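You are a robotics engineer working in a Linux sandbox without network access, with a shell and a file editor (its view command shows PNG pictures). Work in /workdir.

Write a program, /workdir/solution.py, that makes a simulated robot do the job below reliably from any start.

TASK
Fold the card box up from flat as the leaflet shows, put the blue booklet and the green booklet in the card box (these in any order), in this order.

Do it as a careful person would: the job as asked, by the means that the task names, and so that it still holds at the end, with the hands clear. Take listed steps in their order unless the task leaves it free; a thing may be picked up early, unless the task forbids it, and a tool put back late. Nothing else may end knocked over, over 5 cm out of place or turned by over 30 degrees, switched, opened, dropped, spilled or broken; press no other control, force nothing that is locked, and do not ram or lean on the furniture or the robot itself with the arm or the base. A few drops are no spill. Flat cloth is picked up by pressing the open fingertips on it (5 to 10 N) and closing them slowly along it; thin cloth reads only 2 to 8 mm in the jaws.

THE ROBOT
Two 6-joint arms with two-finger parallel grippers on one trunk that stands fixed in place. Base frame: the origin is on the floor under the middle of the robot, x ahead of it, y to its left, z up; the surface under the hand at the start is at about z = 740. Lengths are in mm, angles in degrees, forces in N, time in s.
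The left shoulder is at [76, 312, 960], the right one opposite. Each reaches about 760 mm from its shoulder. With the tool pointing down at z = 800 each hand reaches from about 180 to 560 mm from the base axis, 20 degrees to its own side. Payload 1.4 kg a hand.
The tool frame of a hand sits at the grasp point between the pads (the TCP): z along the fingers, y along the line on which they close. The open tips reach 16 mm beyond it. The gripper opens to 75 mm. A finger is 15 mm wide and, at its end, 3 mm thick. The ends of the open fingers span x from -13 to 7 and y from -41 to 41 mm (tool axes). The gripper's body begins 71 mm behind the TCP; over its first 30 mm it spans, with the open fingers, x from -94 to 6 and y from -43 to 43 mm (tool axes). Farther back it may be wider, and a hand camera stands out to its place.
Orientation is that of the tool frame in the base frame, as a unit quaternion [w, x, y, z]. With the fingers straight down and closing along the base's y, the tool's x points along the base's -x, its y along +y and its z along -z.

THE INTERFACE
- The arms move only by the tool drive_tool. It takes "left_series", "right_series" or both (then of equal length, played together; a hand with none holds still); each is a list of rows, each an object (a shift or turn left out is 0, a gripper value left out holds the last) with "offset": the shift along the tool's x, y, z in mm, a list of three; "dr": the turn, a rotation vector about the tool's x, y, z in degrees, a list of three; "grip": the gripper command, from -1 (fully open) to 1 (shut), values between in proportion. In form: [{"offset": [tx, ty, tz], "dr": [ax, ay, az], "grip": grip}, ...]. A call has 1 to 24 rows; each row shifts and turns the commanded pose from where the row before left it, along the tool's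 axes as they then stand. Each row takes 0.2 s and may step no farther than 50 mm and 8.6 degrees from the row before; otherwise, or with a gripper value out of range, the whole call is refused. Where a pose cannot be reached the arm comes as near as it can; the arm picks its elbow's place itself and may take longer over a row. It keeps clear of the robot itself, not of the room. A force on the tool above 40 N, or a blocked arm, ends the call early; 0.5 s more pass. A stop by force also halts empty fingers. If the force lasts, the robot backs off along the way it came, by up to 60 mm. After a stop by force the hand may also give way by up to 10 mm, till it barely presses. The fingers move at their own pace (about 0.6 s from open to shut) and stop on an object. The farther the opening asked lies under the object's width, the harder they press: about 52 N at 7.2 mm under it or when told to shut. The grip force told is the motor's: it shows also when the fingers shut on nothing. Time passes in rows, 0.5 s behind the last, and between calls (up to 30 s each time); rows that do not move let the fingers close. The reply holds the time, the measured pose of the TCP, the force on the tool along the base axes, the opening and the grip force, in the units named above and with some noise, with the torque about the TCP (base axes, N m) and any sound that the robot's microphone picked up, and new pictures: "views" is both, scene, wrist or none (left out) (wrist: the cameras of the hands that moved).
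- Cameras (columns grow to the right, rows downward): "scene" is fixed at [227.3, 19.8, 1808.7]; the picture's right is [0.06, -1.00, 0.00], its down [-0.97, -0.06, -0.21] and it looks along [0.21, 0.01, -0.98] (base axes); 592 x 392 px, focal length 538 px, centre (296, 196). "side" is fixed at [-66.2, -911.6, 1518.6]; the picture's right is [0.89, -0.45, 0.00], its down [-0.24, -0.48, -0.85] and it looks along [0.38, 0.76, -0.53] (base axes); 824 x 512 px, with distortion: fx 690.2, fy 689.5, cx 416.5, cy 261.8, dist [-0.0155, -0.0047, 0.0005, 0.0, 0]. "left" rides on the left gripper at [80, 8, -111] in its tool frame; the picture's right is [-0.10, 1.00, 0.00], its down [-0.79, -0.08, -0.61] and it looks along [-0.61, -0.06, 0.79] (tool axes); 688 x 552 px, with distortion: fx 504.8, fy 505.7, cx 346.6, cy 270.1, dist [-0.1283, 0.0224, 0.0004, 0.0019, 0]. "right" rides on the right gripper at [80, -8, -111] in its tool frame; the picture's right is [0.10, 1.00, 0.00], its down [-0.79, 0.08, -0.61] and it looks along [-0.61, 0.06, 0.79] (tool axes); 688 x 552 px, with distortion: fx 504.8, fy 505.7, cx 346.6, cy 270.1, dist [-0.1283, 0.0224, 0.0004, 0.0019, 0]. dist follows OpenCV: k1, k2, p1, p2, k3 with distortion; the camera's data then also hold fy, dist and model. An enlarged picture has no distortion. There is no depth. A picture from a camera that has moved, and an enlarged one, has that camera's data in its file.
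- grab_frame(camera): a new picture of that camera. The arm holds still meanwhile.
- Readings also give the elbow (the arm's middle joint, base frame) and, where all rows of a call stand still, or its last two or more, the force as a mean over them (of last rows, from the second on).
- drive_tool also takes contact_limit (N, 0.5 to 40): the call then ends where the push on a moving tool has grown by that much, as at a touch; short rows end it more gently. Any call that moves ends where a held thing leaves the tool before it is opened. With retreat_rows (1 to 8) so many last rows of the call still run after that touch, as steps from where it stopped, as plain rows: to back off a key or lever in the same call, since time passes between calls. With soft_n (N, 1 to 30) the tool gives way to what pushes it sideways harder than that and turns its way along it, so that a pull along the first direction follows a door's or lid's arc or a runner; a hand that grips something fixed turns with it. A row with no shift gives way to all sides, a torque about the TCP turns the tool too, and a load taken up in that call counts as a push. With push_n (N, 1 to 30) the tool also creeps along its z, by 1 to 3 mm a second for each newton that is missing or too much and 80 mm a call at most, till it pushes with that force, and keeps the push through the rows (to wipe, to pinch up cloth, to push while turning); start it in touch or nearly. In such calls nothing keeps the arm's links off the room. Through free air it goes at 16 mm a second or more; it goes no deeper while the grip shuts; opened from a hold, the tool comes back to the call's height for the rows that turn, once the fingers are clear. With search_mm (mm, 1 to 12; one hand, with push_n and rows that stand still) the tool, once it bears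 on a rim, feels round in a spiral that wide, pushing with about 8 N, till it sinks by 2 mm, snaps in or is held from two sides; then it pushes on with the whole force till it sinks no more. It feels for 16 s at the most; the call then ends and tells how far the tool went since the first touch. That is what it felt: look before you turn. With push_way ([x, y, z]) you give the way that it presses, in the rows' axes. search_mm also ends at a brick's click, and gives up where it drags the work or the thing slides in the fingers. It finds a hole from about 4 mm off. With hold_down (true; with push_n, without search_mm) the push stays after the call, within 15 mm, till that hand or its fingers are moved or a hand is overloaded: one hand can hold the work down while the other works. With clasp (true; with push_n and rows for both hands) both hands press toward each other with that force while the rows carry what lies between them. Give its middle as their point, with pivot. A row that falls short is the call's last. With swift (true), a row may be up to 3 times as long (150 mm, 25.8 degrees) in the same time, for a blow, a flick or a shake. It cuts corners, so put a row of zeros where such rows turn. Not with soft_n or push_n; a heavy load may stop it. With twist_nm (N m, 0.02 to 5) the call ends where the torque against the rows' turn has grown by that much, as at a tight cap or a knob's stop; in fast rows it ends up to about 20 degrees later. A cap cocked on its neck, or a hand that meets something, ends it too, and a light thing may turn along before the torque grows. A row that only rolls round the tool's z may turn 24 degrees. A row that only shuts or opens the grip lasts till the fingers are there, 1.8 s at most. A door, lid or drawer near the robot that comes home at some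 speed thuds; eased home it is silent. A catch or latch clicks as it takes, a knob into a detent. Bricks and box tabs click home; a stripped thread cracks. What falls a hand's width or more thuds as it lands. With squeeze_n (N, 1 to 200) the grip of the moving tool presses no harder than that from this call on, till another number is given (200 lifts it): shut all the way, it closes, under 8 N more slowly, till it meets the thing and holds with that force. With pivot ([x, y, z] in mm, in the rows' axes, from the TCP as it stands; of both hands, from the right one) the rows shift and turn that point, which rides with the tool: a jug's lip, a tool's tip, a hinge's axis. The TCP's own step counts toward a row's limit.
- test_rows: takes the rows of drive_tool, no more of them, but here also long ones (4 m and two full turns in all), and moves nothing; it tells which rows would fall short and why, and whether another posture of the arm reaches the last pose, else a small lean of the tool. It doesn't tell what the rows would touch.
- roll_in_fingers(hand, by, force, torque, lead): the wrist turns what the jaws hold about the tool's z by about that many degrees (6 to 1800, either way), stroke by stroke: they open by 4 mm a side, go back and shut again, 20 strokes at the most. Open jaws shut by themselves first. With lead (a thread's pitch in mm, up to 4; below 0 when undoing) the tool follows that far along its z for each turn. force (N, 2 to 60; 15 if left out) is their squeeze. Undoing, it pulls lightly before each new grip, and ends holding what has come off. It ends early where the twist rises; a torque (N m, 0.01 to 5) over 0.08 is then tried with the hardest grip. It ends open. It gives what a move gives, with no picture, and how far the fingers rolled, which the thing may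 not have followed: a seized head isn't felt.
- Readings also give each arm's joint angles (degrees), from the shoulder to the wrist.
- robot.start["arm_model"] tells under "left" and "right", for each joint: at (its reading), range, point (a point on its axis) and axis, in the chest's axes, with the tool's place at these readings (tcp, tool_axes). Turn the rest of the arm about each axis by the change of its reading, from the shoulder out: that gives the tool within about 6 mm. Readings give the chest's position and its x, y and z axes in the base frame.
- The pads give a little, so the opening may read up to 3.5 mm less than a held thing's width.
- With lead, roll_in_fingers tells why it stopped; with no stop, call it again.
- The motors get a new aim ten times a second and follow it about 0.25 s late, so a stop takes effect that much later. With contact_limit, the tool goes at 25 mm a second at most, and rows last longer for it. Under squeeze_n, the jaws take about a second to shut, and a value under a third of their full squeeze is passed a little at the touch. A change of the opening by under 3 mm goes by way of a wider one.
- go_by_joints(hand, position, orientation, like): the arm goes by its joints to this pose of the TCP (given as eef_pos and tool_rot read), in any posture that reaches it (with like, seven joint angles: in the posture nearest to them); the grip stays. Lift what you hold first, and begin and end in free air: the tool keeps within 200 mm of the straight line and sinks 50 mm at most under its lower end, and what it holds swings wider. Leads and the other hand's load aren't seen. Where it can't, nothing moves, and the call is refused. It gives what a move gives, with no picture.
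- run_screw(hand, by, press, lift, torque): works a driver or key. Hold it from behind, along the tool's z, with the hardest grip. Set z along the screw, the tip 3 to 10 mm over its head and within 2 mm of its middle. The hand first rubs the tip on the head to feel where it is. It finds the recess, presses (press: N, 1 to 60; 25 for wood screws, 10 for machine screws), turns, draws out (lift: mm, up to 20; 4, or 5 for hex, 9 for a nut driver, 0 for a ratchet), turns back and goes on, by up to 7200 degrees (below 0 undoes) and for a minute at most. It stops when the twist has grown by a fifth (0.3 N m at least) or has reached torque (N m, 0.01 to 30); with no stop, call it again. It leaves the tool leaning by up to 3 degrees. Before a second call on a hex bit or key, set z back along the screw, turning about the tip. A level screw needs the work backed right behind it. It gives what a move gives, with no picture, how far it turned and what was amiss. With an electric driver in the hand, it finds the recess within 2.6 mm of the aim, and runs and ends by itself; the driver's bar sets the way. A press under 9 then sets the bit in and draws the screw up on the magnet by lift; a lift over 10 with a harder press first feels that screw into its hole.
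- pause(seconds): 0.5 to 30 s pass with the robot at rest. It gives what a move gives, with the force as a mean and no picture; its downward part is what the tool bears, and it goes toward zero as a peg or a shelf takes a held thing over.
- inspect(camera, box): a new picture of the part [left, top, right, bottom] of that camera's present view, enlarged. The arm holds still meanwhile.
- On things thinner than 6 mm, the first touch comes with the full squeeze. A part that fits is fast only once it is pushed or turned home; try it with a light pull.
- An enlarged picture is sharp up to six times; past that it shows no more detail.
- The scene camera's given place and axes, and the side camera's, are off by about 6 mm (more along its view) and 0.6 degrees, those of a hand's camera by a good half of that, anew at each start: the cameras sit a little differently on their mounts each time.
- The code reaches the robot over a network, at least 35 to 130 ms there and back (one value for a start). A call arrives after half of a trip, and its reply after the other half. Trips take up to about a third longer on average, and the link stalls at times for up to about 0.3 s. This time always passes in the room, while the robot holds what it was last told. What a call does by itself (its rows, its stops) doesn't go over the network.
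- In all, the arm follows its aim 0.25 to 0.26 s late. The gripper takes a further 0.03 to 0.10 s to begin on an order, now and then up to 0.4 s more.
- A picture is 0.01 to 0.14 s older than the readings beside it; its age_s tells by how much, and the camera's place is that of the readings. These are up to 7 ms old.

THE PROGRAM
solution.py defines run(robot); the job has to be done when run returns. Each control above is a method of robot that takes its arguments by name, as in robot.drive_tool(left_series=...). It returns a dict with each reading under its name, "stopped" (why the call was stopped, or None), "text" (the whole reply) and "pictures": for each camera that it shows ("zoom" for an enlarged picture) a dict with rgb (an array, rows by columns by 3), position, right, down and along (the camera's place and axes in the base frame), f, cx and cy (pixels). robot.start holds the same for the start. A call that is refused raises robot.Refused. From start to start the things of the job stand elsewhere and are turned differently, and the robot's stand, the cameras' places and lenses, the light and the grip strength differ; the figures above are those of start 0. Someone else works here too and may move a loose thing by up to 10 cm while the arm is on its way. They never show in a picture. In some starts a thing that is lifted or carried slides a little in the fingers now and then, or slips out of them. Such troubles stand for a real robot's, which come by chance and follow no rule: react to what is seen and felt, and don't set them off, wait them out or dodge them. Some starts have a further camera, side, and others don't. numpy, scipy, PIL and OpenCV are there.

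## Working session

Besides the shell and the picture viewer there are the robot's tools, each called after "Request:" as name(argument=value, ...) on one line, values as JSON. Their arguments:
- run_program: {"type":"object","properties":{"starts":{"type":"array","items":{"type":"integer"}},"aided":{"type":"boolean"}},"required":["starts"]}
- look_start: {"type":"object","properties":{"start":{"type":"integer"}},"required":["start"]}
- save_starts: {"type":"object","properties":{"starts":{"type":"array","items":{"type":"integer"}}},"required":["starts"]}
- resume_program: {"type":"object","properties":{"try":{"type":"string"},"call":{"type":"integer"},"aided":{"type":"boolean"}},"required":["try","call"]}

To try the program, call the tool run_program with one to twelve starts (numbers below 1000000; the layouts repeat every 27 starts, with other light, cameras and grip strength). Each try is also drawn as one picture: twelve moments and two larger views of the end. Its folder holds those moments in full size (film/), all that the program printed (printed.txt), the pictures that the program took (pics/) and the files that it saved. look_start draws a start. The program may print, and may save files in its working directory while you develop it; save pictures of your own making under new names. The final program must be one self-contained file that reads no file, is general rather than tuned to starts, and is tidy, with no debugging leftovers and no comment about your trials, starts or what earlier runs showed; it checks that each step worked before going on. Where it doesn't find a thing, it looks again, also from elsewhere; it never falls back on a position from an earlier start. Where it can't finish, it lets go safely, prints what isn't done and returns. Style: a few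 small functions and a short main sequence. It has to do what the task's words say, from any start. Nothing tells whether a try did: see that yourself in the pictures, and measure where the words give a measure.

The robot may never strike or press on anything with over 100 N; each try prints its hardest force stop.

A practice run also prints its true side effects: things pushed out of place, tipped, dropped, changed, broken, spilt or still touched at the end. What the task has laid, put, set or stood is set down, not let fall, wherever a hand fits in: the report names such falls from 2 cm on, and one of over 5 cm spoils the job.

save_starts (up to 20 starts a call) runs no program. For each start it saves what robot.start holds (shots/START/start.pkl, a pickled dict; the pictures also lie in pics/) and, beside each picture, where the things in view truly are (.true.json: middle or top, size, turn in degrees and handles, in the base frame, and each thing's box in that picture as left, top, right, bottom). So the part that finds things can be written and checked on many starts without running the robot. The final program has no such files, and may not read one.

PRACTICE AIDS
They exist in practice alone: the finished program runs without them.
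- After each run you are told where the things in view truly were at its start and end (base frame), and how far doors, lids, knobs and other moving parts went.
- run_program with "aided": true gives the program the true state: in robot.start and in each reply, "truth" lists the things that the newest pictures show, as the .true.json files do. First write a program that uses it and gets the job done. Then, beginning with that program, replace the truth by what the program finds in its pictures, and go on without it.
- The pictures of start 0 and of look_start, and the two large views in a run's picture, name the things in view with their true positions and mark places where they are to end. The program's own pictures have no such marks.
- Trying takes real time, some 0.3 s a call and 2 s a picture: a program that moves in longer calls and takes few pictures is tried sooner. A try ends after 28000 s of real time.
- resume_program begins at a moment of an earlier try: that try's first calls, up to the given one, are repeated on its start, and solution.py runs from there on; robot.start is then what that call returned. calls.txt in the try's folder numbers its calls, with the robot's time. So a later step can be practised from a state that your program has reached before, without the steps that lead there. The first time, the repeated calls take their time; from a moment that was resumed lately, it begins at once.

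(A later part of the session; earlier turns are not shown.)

```bash
cd /workdir; ls; cat mk.sh; wc -l p1.py p2.py p3.py p4.py; cat p4.py
```

```text
__pycache__
dev.py
dry.py
ed.py
fit0.py
geo.py
idk.py
kin.py
last.sh
lg.sh
lib0.py
mk.sh
off.py
old
p1.py
p2.py
p3.py
p4.py
pics
rect.py
res.py
runs
sheet.py
shots
solution.py
st.py
start0
state.py
t1.py
t10.py
t11.py
t12.py
t2.py
t3.py
t4.py
t5.py
t6.py
t7.py
t8.py
t9.py
view
#!/bin/bash
# mk.sh -> dev build; mk.sh final; mk.sh RUNDIRPREFIX CALL 'python body of resumed(cell,left,right)'
cd /workdir
if [ "$1" = final ]; then cat p1.py p2.py p3.py p4.py > solution.py; exit; fi
cat p1.py p2.py p3.py p4.py dev.py > solution.py
if [ -n "$2" ]; then python3 - "$@" >> solution.py <<'P'
import sys,glob,pickle
H=pickle.load(open(glob.glob('runs/%s*/hist.pkl'%sys.argv[1])[0],'rb')); print('STATE=%r'%H[int(sys.argv[2])])
print('def resumed(cell,left,right):\n'+''.join('    '+l+'\n' for l in sys.argv[3].split('\n')))
P
fi
python3 -m py_compile solution.py
  113 p1.py
  261 p2.py
  147 p3.py
  552 p4.py
 1073 total

# ------------------------------------------------------------------------ keeping track of the box

def park(hand):
    """Take the hand out of the scene camera's way."""
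    place = hand.local(np.array([265, SIDE[hand.name] * 480, 940]))
    if np.linalg.norm(hand.where() - place) > 30:
        hand.jump(Aim(place, along(0, -SIDE[hand.name] * hand.cell.box['yaw'])))


def withdraw(hand):
    """Set down what the hand holds, let go, draw the fingers back along themselves and park."""
    way, hand.put_down = hand.put_down, []
    if way and hand.opening() > 0.8:
        with suppress(Failed):
            hand.move(*way)
    place, rot = hand.pose()
    if way or place[2] < 100:
        hand.jaws(*np.minimum(hand.opening() + np.array([13, 28]), 75).tolist())
        back = place - 60 * rot[:, 2]
        with suppress(Failed):
            hand.move(Aim(back, rot), Aim((*back[:2], max(back[2], 110)), rot), step=20)
    park(hand)


def clear(cell):
    """Withdraw both hands, a holding one last."""
    for hand in sorted(cell.hands, key=lambda hand: len(hand.put_down)):
        with suppress(Failed):
            withdraw(hand)
    if 'front' in cell.box and 'left inner' not in cell.box:
        cell.box['front'] = 56  # no end holds it yet, so it has sprung back


def search(cell):
    """Views of the work place: from the scene camera, then from the free hands at several places."""
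    yield cell.scene()
    for x, y in ((400, 180), (400, 350), (480, 280), (400, 480), (320, 280)):
        for hand in cell.hands:
            if not hand.put_down:
                hand.jump(Aim(hand.local(np.array([x, SIDE[hand.name] * y, 920])), across(0, 0)))
                view = hand.view()
                park(hand)
                yield view


def locate(cell):
    """Find the box while no hand hides it. Gives how far it is from where it was last seen."""
    last, spread = cell.box, {'x': 100, 'y': 100, 'yaw': 5, 'z': 8}
    for view in search(cell):
        fits = []
        for yaw in (0, -12, 12, -24, 24):
            if all(agreeing < 230 for _, agreeing in fits):
                box, _ = fit_box(view, {**last, 'yaw': last['yaw'] + yaw}, spread, 200)
                fits.append(fit_box(view, box, spread, 20))
        box, agreeing = max(fits, key=lambda fit: fit[1])
        if agreeing > 120:
            cell.box = {'home': box['x'], **box, 'z': 0}
            return np.hypot(box['x'] - last['x'], box['y'] - last['y'])
    raise Failed('the box is not to be seen')


def calibrate(hand):
    """Learn the arm's errors by looking at the flat blank in several postures and by touching it."""
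    cell, arm, views = hand.cell, hand.arm, []
    arm.error = np.zeros(15)

    def fit(*touches):
        if min(fit_arm(arm, views, cell.box, touches)) < 40 or abs(arm.error / arm.ERROR_SPREAD).max() > 5:
            arm.error = np.zeros(15)
            raise Failed(f'the {hand.name} camera does not agree with the scene camera')

    x = np.clip(400 - cell.box['x'], -120, 30)
    for place, rot in (((x, 150, 110), along()), ((x - 25, 100, 60), along(45)), ((x, 110, 110), across(0, 5)),
                       ((x - 20, 60, 90), across(25)), ((x, 110, 70), across())):
        hand.move(Aim(place, rot, opening=75), step=45)
        views.append(hand.view())
        fit()
    x = np.clip(x, -40, 0)
    hand.move(Aim((x, 40, 60), across(), opening=0), Aim((x, 40, 18), across()), step=30)
    hand.move(*[Aim((x, 40, 3), across(), force=(0, 0, -5))] * 2, step=8)
    fit(arm.joints_of(hand.read()))
    hand.move(Aim((x, 40, 60), across()), Aim((x, 200, 130), across(0, 5)), step=45)
    park(hand)
    if locate(cell) > 4:
        raise Failed('the blank has moved meanwhile')


def see(hand, spread, reach, guesses=({},)):
    """Update the box from this hand's camera. Spread says which values to fit, and how sure they are."""
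    view = hand.view()
    fits = [fit_box(view, {**hand.cell.box, **guess}, spread, reach) for guess in guesses]
    box, agreeing = max(fits, key=lambda fit: fit[1] + 10 * (fit is fits[0]))
    if agreeing < 50:
        raise Failed('the box is not where it was')
    hand.cell.box = box
    return view


def look(hand, *hinges, guesses=({},)):
    """Look at the box from above this hand's end, and update its place and these hinges."""
    cell = hand.cell
    held = any(other.put_down for other in cell.hands)
    for _ in range(2):
        before = box_frame(cell.box)[0]
        hand.jump(Aim((min(0, 420 - cell.box['x']), 165, 130), across(0, 5)))
        hand.jaws(75)
        view = see(hand, {'x': 15, 'y': 15, 'yaw': 6, **dict.fromkeys(hinges, 12)}, 24 if held else 104, guesses)
        if np.linalg.norm(box_frame(cell.box)[0] - before) < 25:
            return view
    raise Failed('the box does not stay in its place')


def shift_to_reach(cell, reach, room):
    """The shift along x that brings the box within this reach, as far as this room on the board allows."""
    x = cell.box['x']
    goal = np.clip(x, *np.add(reach, cell.hands[0].arm.error[6]))
    return np.clip(goal, *np.add(room, cell.box['home'])) - x


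def shove_blank(cell):
    """Shove the blank by its two end flaps to where it lies on the board and both hands reach it well."""
    for tries_left in (3, 2, 1, 0):
        look(cell.hands[0])
        shift = shift_to_reach(cell, (350, 485), (-26, 36))
        if abs(shift) < 6 or not tries_left:
            return
        edge, way = -62 * np.sign(shift), np.sign(shift)
        at = lambda x, z, force=(0, 0, 0): Aim((x, 170, z), across(0, 15), TIP, force, 0)
        for hand in cell.hands:
            hand.jump(at(edge - 12 * way, 90))
        for step, aims in ((25, [at(edge - 12 * way, 14)]),
                           (6, [at(edge - 12 * way, 0, (0, 0, -3)), at(edge + shift, 0, (1.5 * way, 0, -3))]),
                           (15, [at(edge + shift - 8 * way, 4), at(edge + shift - 8 * way, 70)])):
            cell.move(dict.fromkeys(cell.hands, aims), step)
        cell.box['x'] += shift


# ---------------------------------------------------------------------------------- the long walls

GRIP_Y = 32                     # where a hand takes the front wall
FRONT_FINGER = (5, -37.5, 16)   # tip of the open finger that is nearer the robot, in tool axes


def on_wall(y, angle, reach=21, lift=0, force=(0, 0, 0), opening=None):
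    """The jaws astride the front wall, which stands at this angle, their tips at this reach from its hinge."""
    c, s = cos_sin(angle)
    return Aim((-WALL_X - reach * c, y, MID + reach * s + lift), across(90 - angle), TIP, force, opening)


def on_tipped_wall(tilt, angle, shift=0, force=(0, 0, 0), opening=None, floor=0):
    """The same while the base is tipped up about the back wall's crease and drawn along by shift."""
    c, s = cos_sin(tilt)
    aim = on_wall(GRIP_Y, angle, 22, floor + 2 * WALL_X * s, force, opening)
    return aim._replace(place=np.add(aim.place, (shift + 2 * WALL_X * (1 - c), 0, 0)))


def on_edge(floor, tilt, lean, depth, push):
    """The front finger on the edge of the tipped blank, with its tip reaching past it by depth."""
    (c, s), (lean_c, lean_s), rub = cos_sin(tilt), cos_sin(lean), min(2, 0.5 + tilt / 14)
    place = WALL_X - 171 * c + depth * lean_s, GRIP_Y, floor + 171 * s - depth * lean_c
    return Aim(place, across(lean), FRONT_FINGER, (push * c + rub * s, 0, rub * c - push * s))


def check_wall(holder):
    if not 0.8 < holder.opening() < 7:
        raise Failed('the front wall is not in the jaws')


def pin_back_wall(hand):
    """Press the flat back wall on the board, nearer its crease where it overhangs the board's edge."""
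    overhang = max(0, hand.cell.box['x'] - hand.cell.box['home'] - 28)
    at = lambda z, force=(0, 0, 0): Aim((94 - overhang, 5, z), across(-overhang / 2), TIP, force, 0)
    hand.move(at(75), at(16), step=40)
    hand.move(at(3), at(3, (-3, 0, -15)), step=8)
    return at(12)


def flick_front_edge(hand):
    """Rub the blank's front edge upwards till the base stays tipped up. Gives the board's height and the tilt."""
    at = lambda x, z, force=(0, 0, 0): Aim((x, GRIP_Y, z), across(5), FRONT_FINGER, force, 75)
    for _ in range(5):
        hand.move(at(-126, 45), at(-123, 12), step=40)
        hand.move(at(-120, 0, (0, 0, -3)), step=4)
        floor = hand.where(FRONT_FINGER)[2]
        hand.move(at(-110, floor, (5.5, 0, -3)), step=5)
        hand.move(*[on_edge(floor, tilt, 5, 0, push) for tilt, push in ((8, 6), (21, 7), (36, 7))], step=50)
        hand.move(at(-128, 100), step=30)
        see(hand, {'x': 3, 'y': 3, 'yaw': 2, 'tilt': 5}, 20, [{'tilt': tilt} for tilt in (4, 14, 24, 36)])
        tilt = hand.cell.box.pop('tilt')
        if tilt > 2:
            return floor, tilt
    raise Failed('the front edge does not come up')


def bite_front_wall(hand, floor, tilt):
    """Get a finger under the raised edge, tip the base up further and shut the jaws on the front wall."""
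    height = 171 * cos_sin(tilt)[1]
    depth = min(20, height - 3)
    before = lambda z, lean: Aim((-124, GRIP_Y, z), across(lean), FRONT_FINGER)
    hand.move(before(height + 10, 5), step=30)
    hand.move(before(floor + height - depth, 8), on_edge(floor, tilt, 12, depth, 3.5), step=8)
    hand.move(*[on_edge(floor, max(t, tilt), lean, depth, 3.5) for t, lean in np.linspace((tilt, 12), (25, 25), 4)[1:]],
              step=25)
    hand.move(on_edge(floor, max(31, tilt), 29, depth / 2 + 14, 2), on_edge(floor, 35, 32, 30, 1),
              on_edge(floor, 38, 35, 32, 0))
    hand.move(*[on_tipped_wall(50, 55, opening=opening, floor=floor) for opening in (60, 40, 20, 0, 0, 0, 0)], step=40)
    check_wall(hand)
    hand.put_down = [on_tipped_wall(30, 60), on_tipped_wall(0, 75)]


def raise_front(holder, worker):
    """Tip the blank up about the back wall's crease, take the front wall in the jaws and fold it."""
    cell = worker.cell
    shove_blank(cell)
    worker.jump(Aim((max(-110, 290 - cell.box['x']), 200, 130), across(0, 5)))
    off_wall = pin_back_wall(holder)
    floor, tilt = flick_front_edge(worker)
    bite_front_wall(worker, floor, tilt)
    at = lambda *way, force=(0, 0, 0): on_tipped_wall(*way, force=force, floor=floor)
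    worker.move(at(58, 66, force=(1.7, 0, 1.1)), at(68, 76, force=(1.9, 0, 0.7)), step=12)
    cell.pause(3)
    worker.move(at(58, 64), at(46, 56))
    holder.move(off_wall, Aim((100, 40, 60), across()), Aim((50, 130, 120), across()), step=25)
    shift = shift_to_reach(cell, (378, 378), (-85, 62))
    worker.move(at(30, 60, shift / 2), at(15, 65, shift), at(0, 75, shift, force=(0, 0, -2)))
    check_wall(worker)
    cell.box.update(x=cell.box['x'] + shift, front=75, back=38)


def steady(holder, angle, force):
    """Hold the front wall at this angle and press the box on the board with it."""
    y = holder.where()[1]
    holder.put_down = [on_wall(y, 87 if 'left inner' in holder.cell.box else 60)]
    holder.move(on_wall(y, angle, force=force))
    holder.cell.box['front'] = angle
    check_wall(holder)


def take_wall(holder, worker):
    """Have the holder take the front wall, unless it has it, and the worker let go."""
    if worker.put_down:
        withdraw(worker)
    if not holder.put_down:
        look(holder, 'front', guesses=[{}, {'front': 56}, {'front': 85}])
        angle = holder.cell.box['front']
        holder.move(on_wall(GRIP_Y, angle, 80, opening=40), on_wall(GRIP_Y, angle), step=20)
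        holder.jaws(25, 12, 0, 0)
        steady(holder, max(angle, 85), (0, 0, -3))


def wipe_back_wall(holder, worker, y=50):
    """Fold the back wall over onto the base with one pad and press it there, so that it stays upright."""
    rot, finger, anchor = across(-8, 22), (5, 20, 16), holder.where()[0]

    def pad(angle, push):
        c, s = cos_sin(angle)
        return Aim((WALL_X + 48 * c, y, 48 * s - 13.5), rot, finger, (-push, 0, 0.4 * push * c))

    def tip(angle, radius, push, force=None):
        c, s = cos_sin(angle)
        place = WALL_X + holder.where()[0] - anchor + radius * c, y, MID + radius * s
        return Aim(place, rot, finger, force or (-push * s, 0, push * c))

    def polar():
        x, _, z = worker.where(finger) - (WALL_X + holder.where()[0] - anchor, 0, MID)
        return np.degrees(np.arctan2(z, x)) % 360, np.hypot(x, z)

    rest = min(worker.cell.box['back'], 85)
    c, s = cos_sin(rest)
    worker.move(Aim((74 + 48 * c, y, 75), rot, finger, opening=40),
                Aim((74 + 48 * c, y, max(7, 48 * s - 14)), rot, finger), step=25)
    worker.move(*[pad(*point) for point in np.linspace((rest, 1.5), (85, 4), 5)], step=12)
    push, radius, (angle, now) = 4, 33, polar()
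    for _ in range(22):
        if angle > 150 or push > (9 if angle > 122 else 13):
            break
        goal = angle + 11
        worker.move(tip(goal, radius, push))
        angle, now = polar()
        push, radius = max(2, push + 0.127 * (goal - angle)), np.clip(radius + (33 - now) / 2, 26, 40)
    for force in (14, 19, 23, 26, 29):
        if angle < 157:  # folded further, it would lean in and jam its ears
            worker.move(tip(angle + 3, 34, 0, (-4, 0, -force)), step=6)
            angle, _ = polar()
    worker.cell.pause(4)
    worker.move(tip(150, 33, 5), tip(120, 33, 2), tip(90, 33, 0), Aim((78, y, 35), rot, finger),
                Aim((78, y, 75), rot, finger), Aim((50, y + 100, 120), rot, finger))
    if angle < 150:
        raise Failed('the back wall did not go over')


def fold_back_wall(holder, worker):
    cell = worker.cell
    take_wall(holder, worker)
    steady(holder, 98, (0, 0, -3))
    cell.pause(2)
    look(worker, 'front', 'back', guesses=[{}, {'back': 62}, {'back': 85}])
    steady(holder, 65, (2, 0, -12))
    wipe_back_wall(holder, worker)
    upright = {'back': 89, 'left back ear': -20, 'right back ear': -20}
    look(worker, 'front', 'back', guesses=[upright, {'back': 62}, {'back': 38}])
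    if cell.box['back'] < 76:
        raise Failed('the back wall does not stay up')
    cell.box.update(upright)


# ---------------------------------------------------------------------------------------- the ends

def fold_ear(hand, wall, rest):
    """Sweep an ear round with one finger, then pinch it against its wall, so that it rests square."""
    sx, rot = WALL[wall], across(0, 32)

    def sweep(angle, z=20):
        (c, s), push = cos_sin(angle), np.interp(angle, (-30, 0, 45, 135), (0, 3.5, 3.5, 0))
        place = sx * (65 - 40 * s + 9 * c), EAR_Y + 40 * c + 9 * s, z
        return Aim(place, rot, (-2, sx * -28, 16), (-sx * push * c, -push * s, 0), 56)

    def astride(x, z, opening):
        return Aim((sx * x, 62, z), rot, (-2, 0, 16), opening=opening)

    first = min(rest - 20, -45 if wall == 'back' else -20)
    hand.move(sweep(first, 75), sweep(first), step=25)
    hand.move(*[sweep(angle) for angle in np.linspace(first, 120, 11)[1:]], astride(60, 22, 56), step=12)
    hand.jaws(40, 25, 15, 15)
    hand.cell.pause(1)
    hand.move(*[astride(64 - opening / 2, 22, opening) for opening in (20, 35, 45)],
              astride(39, 30, 45), astride(50, 80, 45))


def fold_ears(hand):
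    """Fold in both ears at this hand's end, again where one is not seen to stand square."""
    cell, ears = hand.cell, {wall: f'{hand.name} {wall} ear' for wall in ('back', 'front')}
    for tries_left in (3, 2, 1, 0):
        view = look(hand)
        rests = {wall: min(measure_hinge(view, cell.box, ear, range(-60, 120, 3)), cell.box.get(ear, 0) + 10)
                 for wall, ear in ears.items()}
        if min(rests.values()) > 68:
            return
        for wall, rest in rests.items():
            if rest <= 68 and tries_left:
                fold_ear(hand, wall, rest)
                cell.box[ears[wall]] = 88
    raise Failed(f'the ears of the {hand.name} end do not stay in')


def on_flap(y, z, lean, opening=0, finger=-1, push=0, press=0):
    """The inner (-1) or the outer (1) finger's tip at the box's end, pushing inwards and pressing down."""
    return Aim((-25, y, z), along(lean), (0, finger * opening / 2, 16), (0, -push, -press), opening)


def sweep_flap(holder, worker):
    """Lift the box, get a finger under the end flap and sweep it up and over the ears."""
    cell, y = worker.cell, holder.where()[1]
    worker.move(on_flap(170, 110, 10), on_flap(214, 80, 45), on_flap(216, 36, 45), step=30)
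    holder.move(on_wall(y, 66, lift=60))
    check_wall(holder)
    worker.move(on_flap(210, 30, 45), on_flap(180, 28, 45))
    cell.move({holder: [on_wall(y, 84), on_wall(y, 84, force=(0, 0, -8))],
               worker: [on_flap(176, 28, 45), on_flap(173, 29, 45, push=0.5, press=-1)]})
    check_wall(holder)
    worker.move(on_flap(165, 43, 45, push=1, press=-1), on_flap(152, 59, 45, push=1, press=-1),
                on_flap(135, 72, 45, push=1.5, press=-0.5))
    cell.box['y'] += SIDE[holder.name] * (holder.where()[1] - y)
    worker.move(*[on_flap(135, 72, 45, opening, push=1.5) for opening in (25, 50, 50, 50)])
    worker.move(on_flap(115, 81, 45, 50, push=2), on_flap(96, 83, 45, 50, push=2.5))
    steady(holder, 90, (0, 0, -8))
    worker.move(on_flap(78, 82, 45, 50, push=2.5, press=1))
    worker.move(on_flap(65, 71, 43, 50, push=2, press=3))


def push_flap_up(hand):
    """Stand an end wall up again that has sprung back."""
    hand.move(on_flap(170, 110, 10), on_flap(170, 70, 45, 60, 1), on_flap(160, 30, 45, 60, 1), step=30)
    hand.move(on_flap(120, 28, 45, 60, 1, 1), on_flap(97, 32, 45, 55, 1, 3), step=10)


def roll_flap_in(hand, clicks):
    """Crease the flap's top, roll its inner wall down and pinch the two walls together."""
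    def astride(y, z, lean, opening=None, press=0):
        return Aim((-25, y, z), along(lean), (0, 0, 0), (0, 0, -press), opening)

    for z, opening, press in ((33, 42, 4), (33, 34, 6), (33, 27, 9), (30, 24, 12)):
        hand.move(*[on_flap(96, z, 45, opening, 1, 3, press)] * 2)
    hand.cell.pause(2)
    hand.move(on_flap(96, 30, 40, 30, 1, 2, 8), on_flap(96, 30, 30, 40, 1, 2, 5), on_flap(96, 28, 20, 42, 1, 2, 4),
              on_flap(96, 26, 10, 38, 1, 1, 4))
    hand.move(astride(81, 36, 0, 31, 3), astride(83, 26, -2, 26, 5))
    hand.move(astride(87, 26, -2, press=3))
    hand.jaws(*[0] * 8, squeeze=32)
    for lean in (-8, -14):
        if hand.cell.clicks < clicks:
            hand.move(astride(90, hand.where((0, 0, 0))[2], lean, press=10))
    hand.jaws(22, 22)
    hand.move(astride(88, 35, 0), astride(88, 100, 0))


def press_ridge(hand, clicks, x):
    """Press the top of the end wall with the back of a finger till its tabs have clicked."""
    at = lambda z, press=0: Aim((x, 86, z), along(55), (0, 8, 0), (0, 0, -press), 0)
    hand.jump(at(105))
    hand.move(at(62), step=25)
    for press in (4, 10, 16, 22):
        if hand.cell.clicks < clicks:
            hand.move(at(52, press), at(52, press), step=10)
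    hand.move(at(56), at(105), step=20)


def close_end(holder, worker, clicks):
    """Close the worker's end of the box. It is locked once so many tabs in all have been heard to click."""
    cell, end = worker.cell, worker.name
    take_wall(holder, worker)
    steady(holder, 89, (0, 0, -8))
    if f'{end} inner' in cell.box:
        look(worker)
        worker.jump(on_flap(170, 120, 10))
        push_flap_up(worker)
    else:
        fold_ears(worker)
        worker.jump(on_flap(170, 120, 10))
        sweep_flap(holder, worker)
    cell.box.update({f'{end} outer': 90, f'{end} top': 80, f'{end} inner': 100})
    steady(holder, 90, (0, 0, 0))
    roll_flap_in(worker, clicks)
    for x in (-10, 25):
        if cell.clicks < clicks:
            press_ridge(worker, clicks, x)
    if cell.clicks < clicks:
        raise Failed(f'the tabs of the {end} end have not clicked')


# ------------------------------------------------------------------------------------ the booklets

def find_booklet(cell, colour):
    for view in search(cell):
        cover = find_cover(view, colour, box_frame(cell.box)[0], 520)
        if cover:
            return cover
    raise Failed(f'the {colour} booklet is not to be seen')


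def at_booklet(hand, cover, z, back=0):
    """The jaws astride a booklet's short side, their tips at this height."""
    yaw = (SIDE[hand.name] * (cover[1] - hand.cell.box['yaw'])) % 180 - 90
    place = hand.local(cover[0]) * (1, 1, 0) + turn(0, 0, yaw) @ (-back, 0, z)
    return Aim(place, along(0, yaw), (0, 0, 16))


def check_booklet(hand):
    if not 48 < hand.opening() < 66:
        raise Failed('the booklet is not in the jaws')


def lower(hand, aim, step, slack):
    """Go down to an aim, and make sure that nothing holds the hand up. Gives the height reached."""
    hand.move(aim, step=step)
    height = hand.where(aim.tip)[2]
    if height > aim.place[2] + slack:
        raise Failed('something is in the way')
    return height


def pick_booklet(hand, colour, cover):
    hand.jaws(75)
    hand.jump(at_booklet(hand, cover, 100, 15))
    for _ in range(2):
        cover = find_cover(hand.view(), colour, cover[0], 130)
        if cover is None:
            raise Failed(f'the {colour} booklet is not where it was')
        hand.move(at_booklet(hand, cover, 64), step=20)
    lower(hand, at_booklet(hand, cover, 35), 15, 9)
    floor = lower(hand, at_booklet(hand, cover, -10), 7, 21)
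    hand.move(at_booklet(hand, cover, floor + 4))
    hand.jaws(*[0] * 6, squeeze=35)
    check_booklet(hand)
    hand.put_down = [at_booklet(hand, cover, z) for z in (76, floor + 4)]


def lay_booklet(hand, y):
    """Lift the booklet over the wall and set it down at this place along the box."""
    at = lambda z, back=0: Aim((-back, y, z), along(), (0, 0, 16))
    hand.move(hand.put_down[0], step=20)
    check_booklet(hand)
    hand.move(at(76), step=25)
    check_booklet(hand)
    hand.put_down.insert(0, at(76))
    lower(hand, at(28), 15, 14)
    hand.move(at(5), step=6)
    check_booklet(hand)
    hand.put_down = []
    hand.jaws(*[min(hand.opening() + 8, 75)] * 2)
    hand.move(at(70), at(100, 15), step=20)


def put_in(cell, colour, side):
    """Lay this booklet in the box's half on this side."""
    def lies_in_box():
        x, y, _ = abs(cell.hands[0].local(cover[0]))
        return x < 32 and y < 62

    clear(cell)
    locate(cell)
    cover = find_booklet(cell, colour)
    if lies_in_box():
        if colour in cell.laid:
            return
        cell.laid.add(colour)  # it has slipped in, and is taken up once more to be set down
    hand = max(cell.hands, key=lambda hand: hand.local(cover[0])[1])
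    pick_booklet(hand, colour, cover)
    lay_booklet(hand, 36 * SIDE[side] * SIDE[hand.name])
    cell.laid.add(colour)
    park(hand)
    locate(cell)
    cover = find_booklet(cell, colour)
    if not lies_in_box():
        raise Failed(f'the {colour} booklet does not lie in the box')


# ----------------------------------------------------------------------------------------- the job

def attempt(cell, name, step):
    """Try a step till it works. After a failure the hands let go, and the box is found anew."""
    for number in range(6):
        try:
            if number or 'home' not in cell.box:
                locate(cell)
            step()
            return True
        except Failed as failure:
            print(f'Trying to {name}: {failure}')
            clear(cell)
    return False


def run(robot):
    cell = Cell(robot)
    left, right = cell.hands
    steps = [('calibrate the right arm', lambda: calibrate(right)),
             ('calibrate the left arm', lambda: calibrate(left)),
             ('fold the front wall', lambda: raise_front(left, right)),
             ('fold the back wall', lambda: fold_back_wall(right, left)),
             ('close the left end', lambda: close_end(right, left, clicks=2)),
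             ('close the right end', lambda: close_end(left, right, clicks=4)),
             ('put the blue booklet in', lambda: put_in(cell, 'blue', 'left')),
             ('put the green booklet in', lambda: put_in(cell, 'green', 'right'))]
    for hand in cell.hands:
        with suppress(Failed):
            park(hand)
    while steps and attempt(cell, *steps[0]):
        del steps[0]
    if steps:
        print('Not done:', ', '.join(name for name, _ in steps))
```

```bash
cd /workdir; cat p1.py p3.py
```

```text
"""Fold the card tray up from flat, then lay the blue and the green booklet in it.

Lengths are in mm, angles in degrees, forces in N. Places on the box are given in its own frame:
the origin lies on the work board under the middle of the base, x points to the back wall and y to
the left end. Moves are written for the left hand; for the right one they are mirrored in y.
"""
import re
from collections import namedtuple
from contextlib import suppress

import cv2
import numpy as np
from scipy.ndimage import map_coordinates
from scipy.optimize import least_squares
from scipy.spatial.transform import Rotation

SIDE = {'left': 1, 'right': -1}
WALL = {'front': -1, 'back': 1}
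BOARD_Z = 752.0                      # top of the work board
BOARD_END = 140.0                    # its far edge, from the x at which the blank lay at first ('home')
MID = 1.4                            # half the card's thickness
WALL_X, WALL_HEIGHT = 61.5, 48.2     # hinge and height of the long walls
EAR_Y, END_Y = 90.0, 93.2            # hinges of the ears and of the end walls
BOOKLET = np.array([86.0, 56.0, 22.0])
TIP = np.array([5.0, 0.0, 16.0])     # end of the shut fingers, in tool axes


class Failed(Exception):
    """A step did not work."""


def turn(*vector):
    """The rotation matrix of a rotation vector."""
    return cv2.Rodrigues(np.radians(np.array(vector, float)))[0]


def rotvec(matrix):
    return np.degrees(cv2.Rodrigues(matrix)[0].ravel())


def cos_sin(angle):
    return np.cos(np.radians(angle)), np.sin(np.radians(angle))


def read_pose(reply, hand):
    w, x, y, z = reply[hand + '_tool_rot']
    return np.array(reply[hand + '_eef_pos']), Rotation.from_quat([x, y, z, w]).as_matrix()


class Arm:
    """Kinematics of one arm, with the errors of its readings and the give of its joints."""

    STIFFNESS = np.array([80, 80, 80, 10, 10, 10.0])  # N m / rad
    MOST_GIVE = 11.5                                  # a joint that lags much more counts as blocked
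    ERROR_SPREAD = np.array([2, 2, 2, 3, 3, 3, 12, 12, 0.3, 3, 3, 7, 0.4, 0.4, 0.4])

    def __init__(self, start, hand):
        model, chest = start['arm_model'][hand], np.array(start['chest position'])
        used = [i for i, axis in enumerate(model['axis']) if any(axis)]
        self.axes = [np.array(model['axis'][i]) / np.linalg.norm(model['axis'][i]) for i in used]
        self.points = np.array(model['point'])[used] + chest
        self.at = np.array(model['at'])[used]
        self.limits = np.array(model['range'])[used].T + [[1.5], [-1.5]]
        self.limits[0, 2] = 35  # the elbow stays bent
        self.tcp = np.array(model['tcp']) + chest
        self.tool = Rotation.from_matrix(np.array(model['tool_axes']).T).as_matrix()
        self.error = np.zeros(15)  # joint offsets, shift of the base, shift and turn of the camera

    def forward(self, joints, tip=(0, 0, 0)):
        """Place of a point of the tool, the tool's axes and that point's Jacobian."""
        rot, shift, axes, points = np.eye(3), np.zeros(3), [], []
        for axis, point, angle in zip(self.axes, self.points, joints - self.at):
            axes.append(rot @ axis)
            points.append(rot @ point + shift)
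            step = turn(*axis * angle)
            shift, rot = rot @ (point - step @ point) + shift, rot @ step
        place = rot @ (self.tcp + self.tool @ tip) + shift
        return place, rot @ self.tool, np.c_[np.cross(axes, place - points) / 1e3, axes].T

    def inverse(self, place, rot, tip=(0, 0, 0), slack=0):
        """Joints for a pose. At a joint's limit (moved by slack) the place counts, not the turn."""
        joints, weight = np.array([25, 40, 95, 40, 80, 0.0]), np.array([1, 1, 1, 0.04, 0.04, 0.04])
        low, high = self.limits + slack
        for _ in range(40):
            now, axes, jacobian = self.forward(joints, tip)
            miss = np.r_[(place - now) / 1e3, np.radians(rotvec(rot @ axes.T))] * weight
            free = np.ones(6)
            for _ in range(2):
                a = jacobian * weight[:, None] * free
                step = np.degrees(np.linalg.solve(a.T @ a + 1e-5 * np.eye(6), a.T @ miss))
                free = free * ~((joints <= low) & (step < 0) | (joints >= high) & (step > 0))
            if abs(step).max() < 0.005:
                break
            joints = np.clip(joints + step / max(1, abs(step).max() / 20), low, high)
        return joints

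    def joints_of(self, pose):
        return self.inverse(*pose, slack=np.array([[-18], [10]]))

    def true_pose(self, joints, error=None):
        error = self.error if error is None else error
        place, rot, _ = self.forward(joints + error[:6])
        return place + error[6:9], rot

    def command(self, place, rot, tip, force):
        """The pose to ask for, so that the tip truly comes to the place and pushes with the force."""
        offset = self.error[:6]
        for _ in range(2):
            joints = self.inverse(place - self.error[6:9], rot, tip, offset)
            give = np.degrees(self.forward(joints, tip)[2][:3].T @ force / self.STIFFNESS)
            offset = self.error[:6] - give / max(1, abs(give).max() / self.MOST_GIVE)
        return self.forward(np.clip(joints - offset, *self.limits))[:2]



# ------------------------------------------------------------------------------------------ moving

# Where a point of the tool (tip) is to be, how the tool is turned, and with what force it pushes.
Aim = namedtuple('Aim', 'place rot tip force opening', defaults=(TIP, (0, 0, 0), None))
DOWN = np.diag([-1.0, 1.0, -1.0])


def across(back=0, inward=35):
    """Fingers down and closing across the box. Their tips lead backwards and inwards by these angles."""
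    return turn(0, -back, 0) @ turn(-inward, 0, 0) @ turn(0, 0, -90) @ DOWN


def along(inward=0, yaw=0):
    """Fingers down and closing along the box."""
    return turn(-inward, 0, 0) @ turn(0, 0, yaw) @ DOWN


class Cell:
    """The robot's controls, its last readings and what is known of the box."""

    def __init__(self, robot):
        self.robot, self.reply, self.clicks = robot, robot.start, 0
        self.box = {'x': 420, 'y': 0, 'yaw': 0}
        self.laid = set()  # colours of the booklets that have been put in
        self.hands = Hand(self, 'left'), Hand(self, 'right')

    def call(self, control, **arguments):
        try:
            reply = getattr(self.robot, control)(**arguments)
        except self.robot.Refused as refusal:
            for hand in self.hands:
                hand.asked = hand.read()
            raise Failed(f'{control} was refused: {refusal}')
        self.reply = {**self.reply, **reply}
        self.clicks += reply['text'].count('click')
        if reply['stopped'] or 'out of reach' in reply['text']:
            for hand in self.hands:
                hand.asked = hand.read()
        return reply

    def pause(self, seconds):
        self.call('pause', seconds=seconds)

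    def scene(self):
        return View(self.call('grab_frame', camera='scene')['pictures']['scene'])

    def move(self, ways, step=15):
        """Take each hand through its aims. A stop because the jaws lost touch does not end the way."""
        for _ in range(8):
            plans = {hand: hand.plan(aims, step) for hand, aims in ways.items()}
            done = self.play(plans)
            if done is None:
                return
            ways = {hand: ways[hand][plan[min(done, len(plan) - 1)][2]:] for hand, plan in plans.items()}
        raise Failed('the move keeps stopping')

    def play(self, plans):
        """Drive the planned rows. Gives the number of the row where the jaws lost touch, if they did."""
        length = max(len(plan) for plan in plans.values())
        for first in range(0, length, 24):
            count, series = min(24, length - first), {}
            for hand, plan in plans.items():
                rows = [row for row, _, _ in plan[first:first + count]]
                series[hand.name + '_series'] = rows + [{'offset': [0, 0, 0]}] * (count - len(rows))
                hand.asked = plan[:first + count][-1][1]
            reply = self.call('drive_tool', **series)
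            trouble = reply['stopped'] or re.search(r'out of reach.*|$', reply['text']).group()
            if 'left the tool' in trouble:
                return first + int(re.search(r'row (\d+)', trouble).group(1)) - 1
            if trouble:
                raise Failed(trouble)
        return None


class Hand:
    """One arm with its gripper. It keeps track of the pose last asked for, from which rows count."""

    def __init__(self, cell, name):
        self.cell, self.name, self.arm = cell, name, Arm(cell.robot.start, name)
        self.mirror = np.diag([1, SIDE[name], 1])
        self.asked = self.read()
        self.put_down = []  # the aims by which it sets down what it holds

    def read(self):
        return read_pose(self.cell.reply, self.name)

    def opening(self):
        return self.cell.reply[self.name + '_opening']

    def local(self, point):
        """A point of the room in the box's frame, as this hand has it."""
        origin, axes = box_frame(self.cell.box)
        return self.mirror @ axes.T @ (point - origin)

    def pose(self, tip=TIP):
        """Where the tip truly is and how the tool is turned, in the box's frame."""
        place, rot = self.arm.true_pose(self.arm.joints_of(self.read()))
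        rot = rot @ self.mirror
        return self.local(place + rot @ tip), self.mirror @ box_frame(self.cell.box)[1].T @ rot

    def where(self, tip=TIP):
        return self.pose(tip)[0]

    def command(self, aim):
        origin, axes = box_frame(self.cell.box)
        axes = axes @ self.mirror
        return self.arm.command(origin + axes @ aim.place, axes @ aim.rot @ self.mirror,
                                self.mirror @ aim.tip, axes @ aim.force)

    def plan(self, aims, step):
        """The rows that lead through the aims, each with the pose that it asks for and its aim's number."""
        (place, rot), plan = self.asked, []
        for number, aim in enumerate(aims):
            goal, axes = self.command(aim)
            shift, twist = goal - place, rotvec(rot.T @ axes)
            count = int(max(1, np.ceil(np.linalg.norm(shift) / step), np.ceil(np.linalg.norm(twist) / 8)))
            for _ in range(count):
                row = {'offset': (rot.T @ shift / count).tolist(), 'dr': (twist / count).tolist()}
                if aim.opening is not None:
                    row['grip'] = 1 - aim.opening / 37.5
                place, rot = place + shift / count, rot @ turn(*twist / count)
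                plan.append((row, (place, rot), number))
        return plan

    def move(self, *aims, step=15):
        self.cell.move({self: aims}, step)

    def jump(self, aim):
        """Go to an aim in free air by the joints, which also sets the asked pose anew."""
        place, rot = self.command(aim)
        x, y, z, w = Rotation.from_matrix(rot).as_quat().tolist()
        self.asked = place, rot
        reply = self.cell.call('go_by_joints', hand=self.name, position=place.tolist(), orientation=[w, x, y, z],
                               like=self.cell.reply[self.name + '_joint angles'])
        if reply['stopped']:
            raise Failed(reply['stopped'])

    def jaws(self, *openings, squeeze=200):
        rows = [{'grip': 1 - opening / 37.5} for opening in openings]
        self.cell.call('drive_tool', squeeze_n=squeeze, **{self.name + '_series': rows})

    def view(self):
        self.cell.pause(0.5)  # a picture is older than its readings, so the arm has to be at rest
        picture = self.cell.call('grab_frame', camera=self.name)['pictures'][self.name]
        return View(picture, self.arm, self.read())
```

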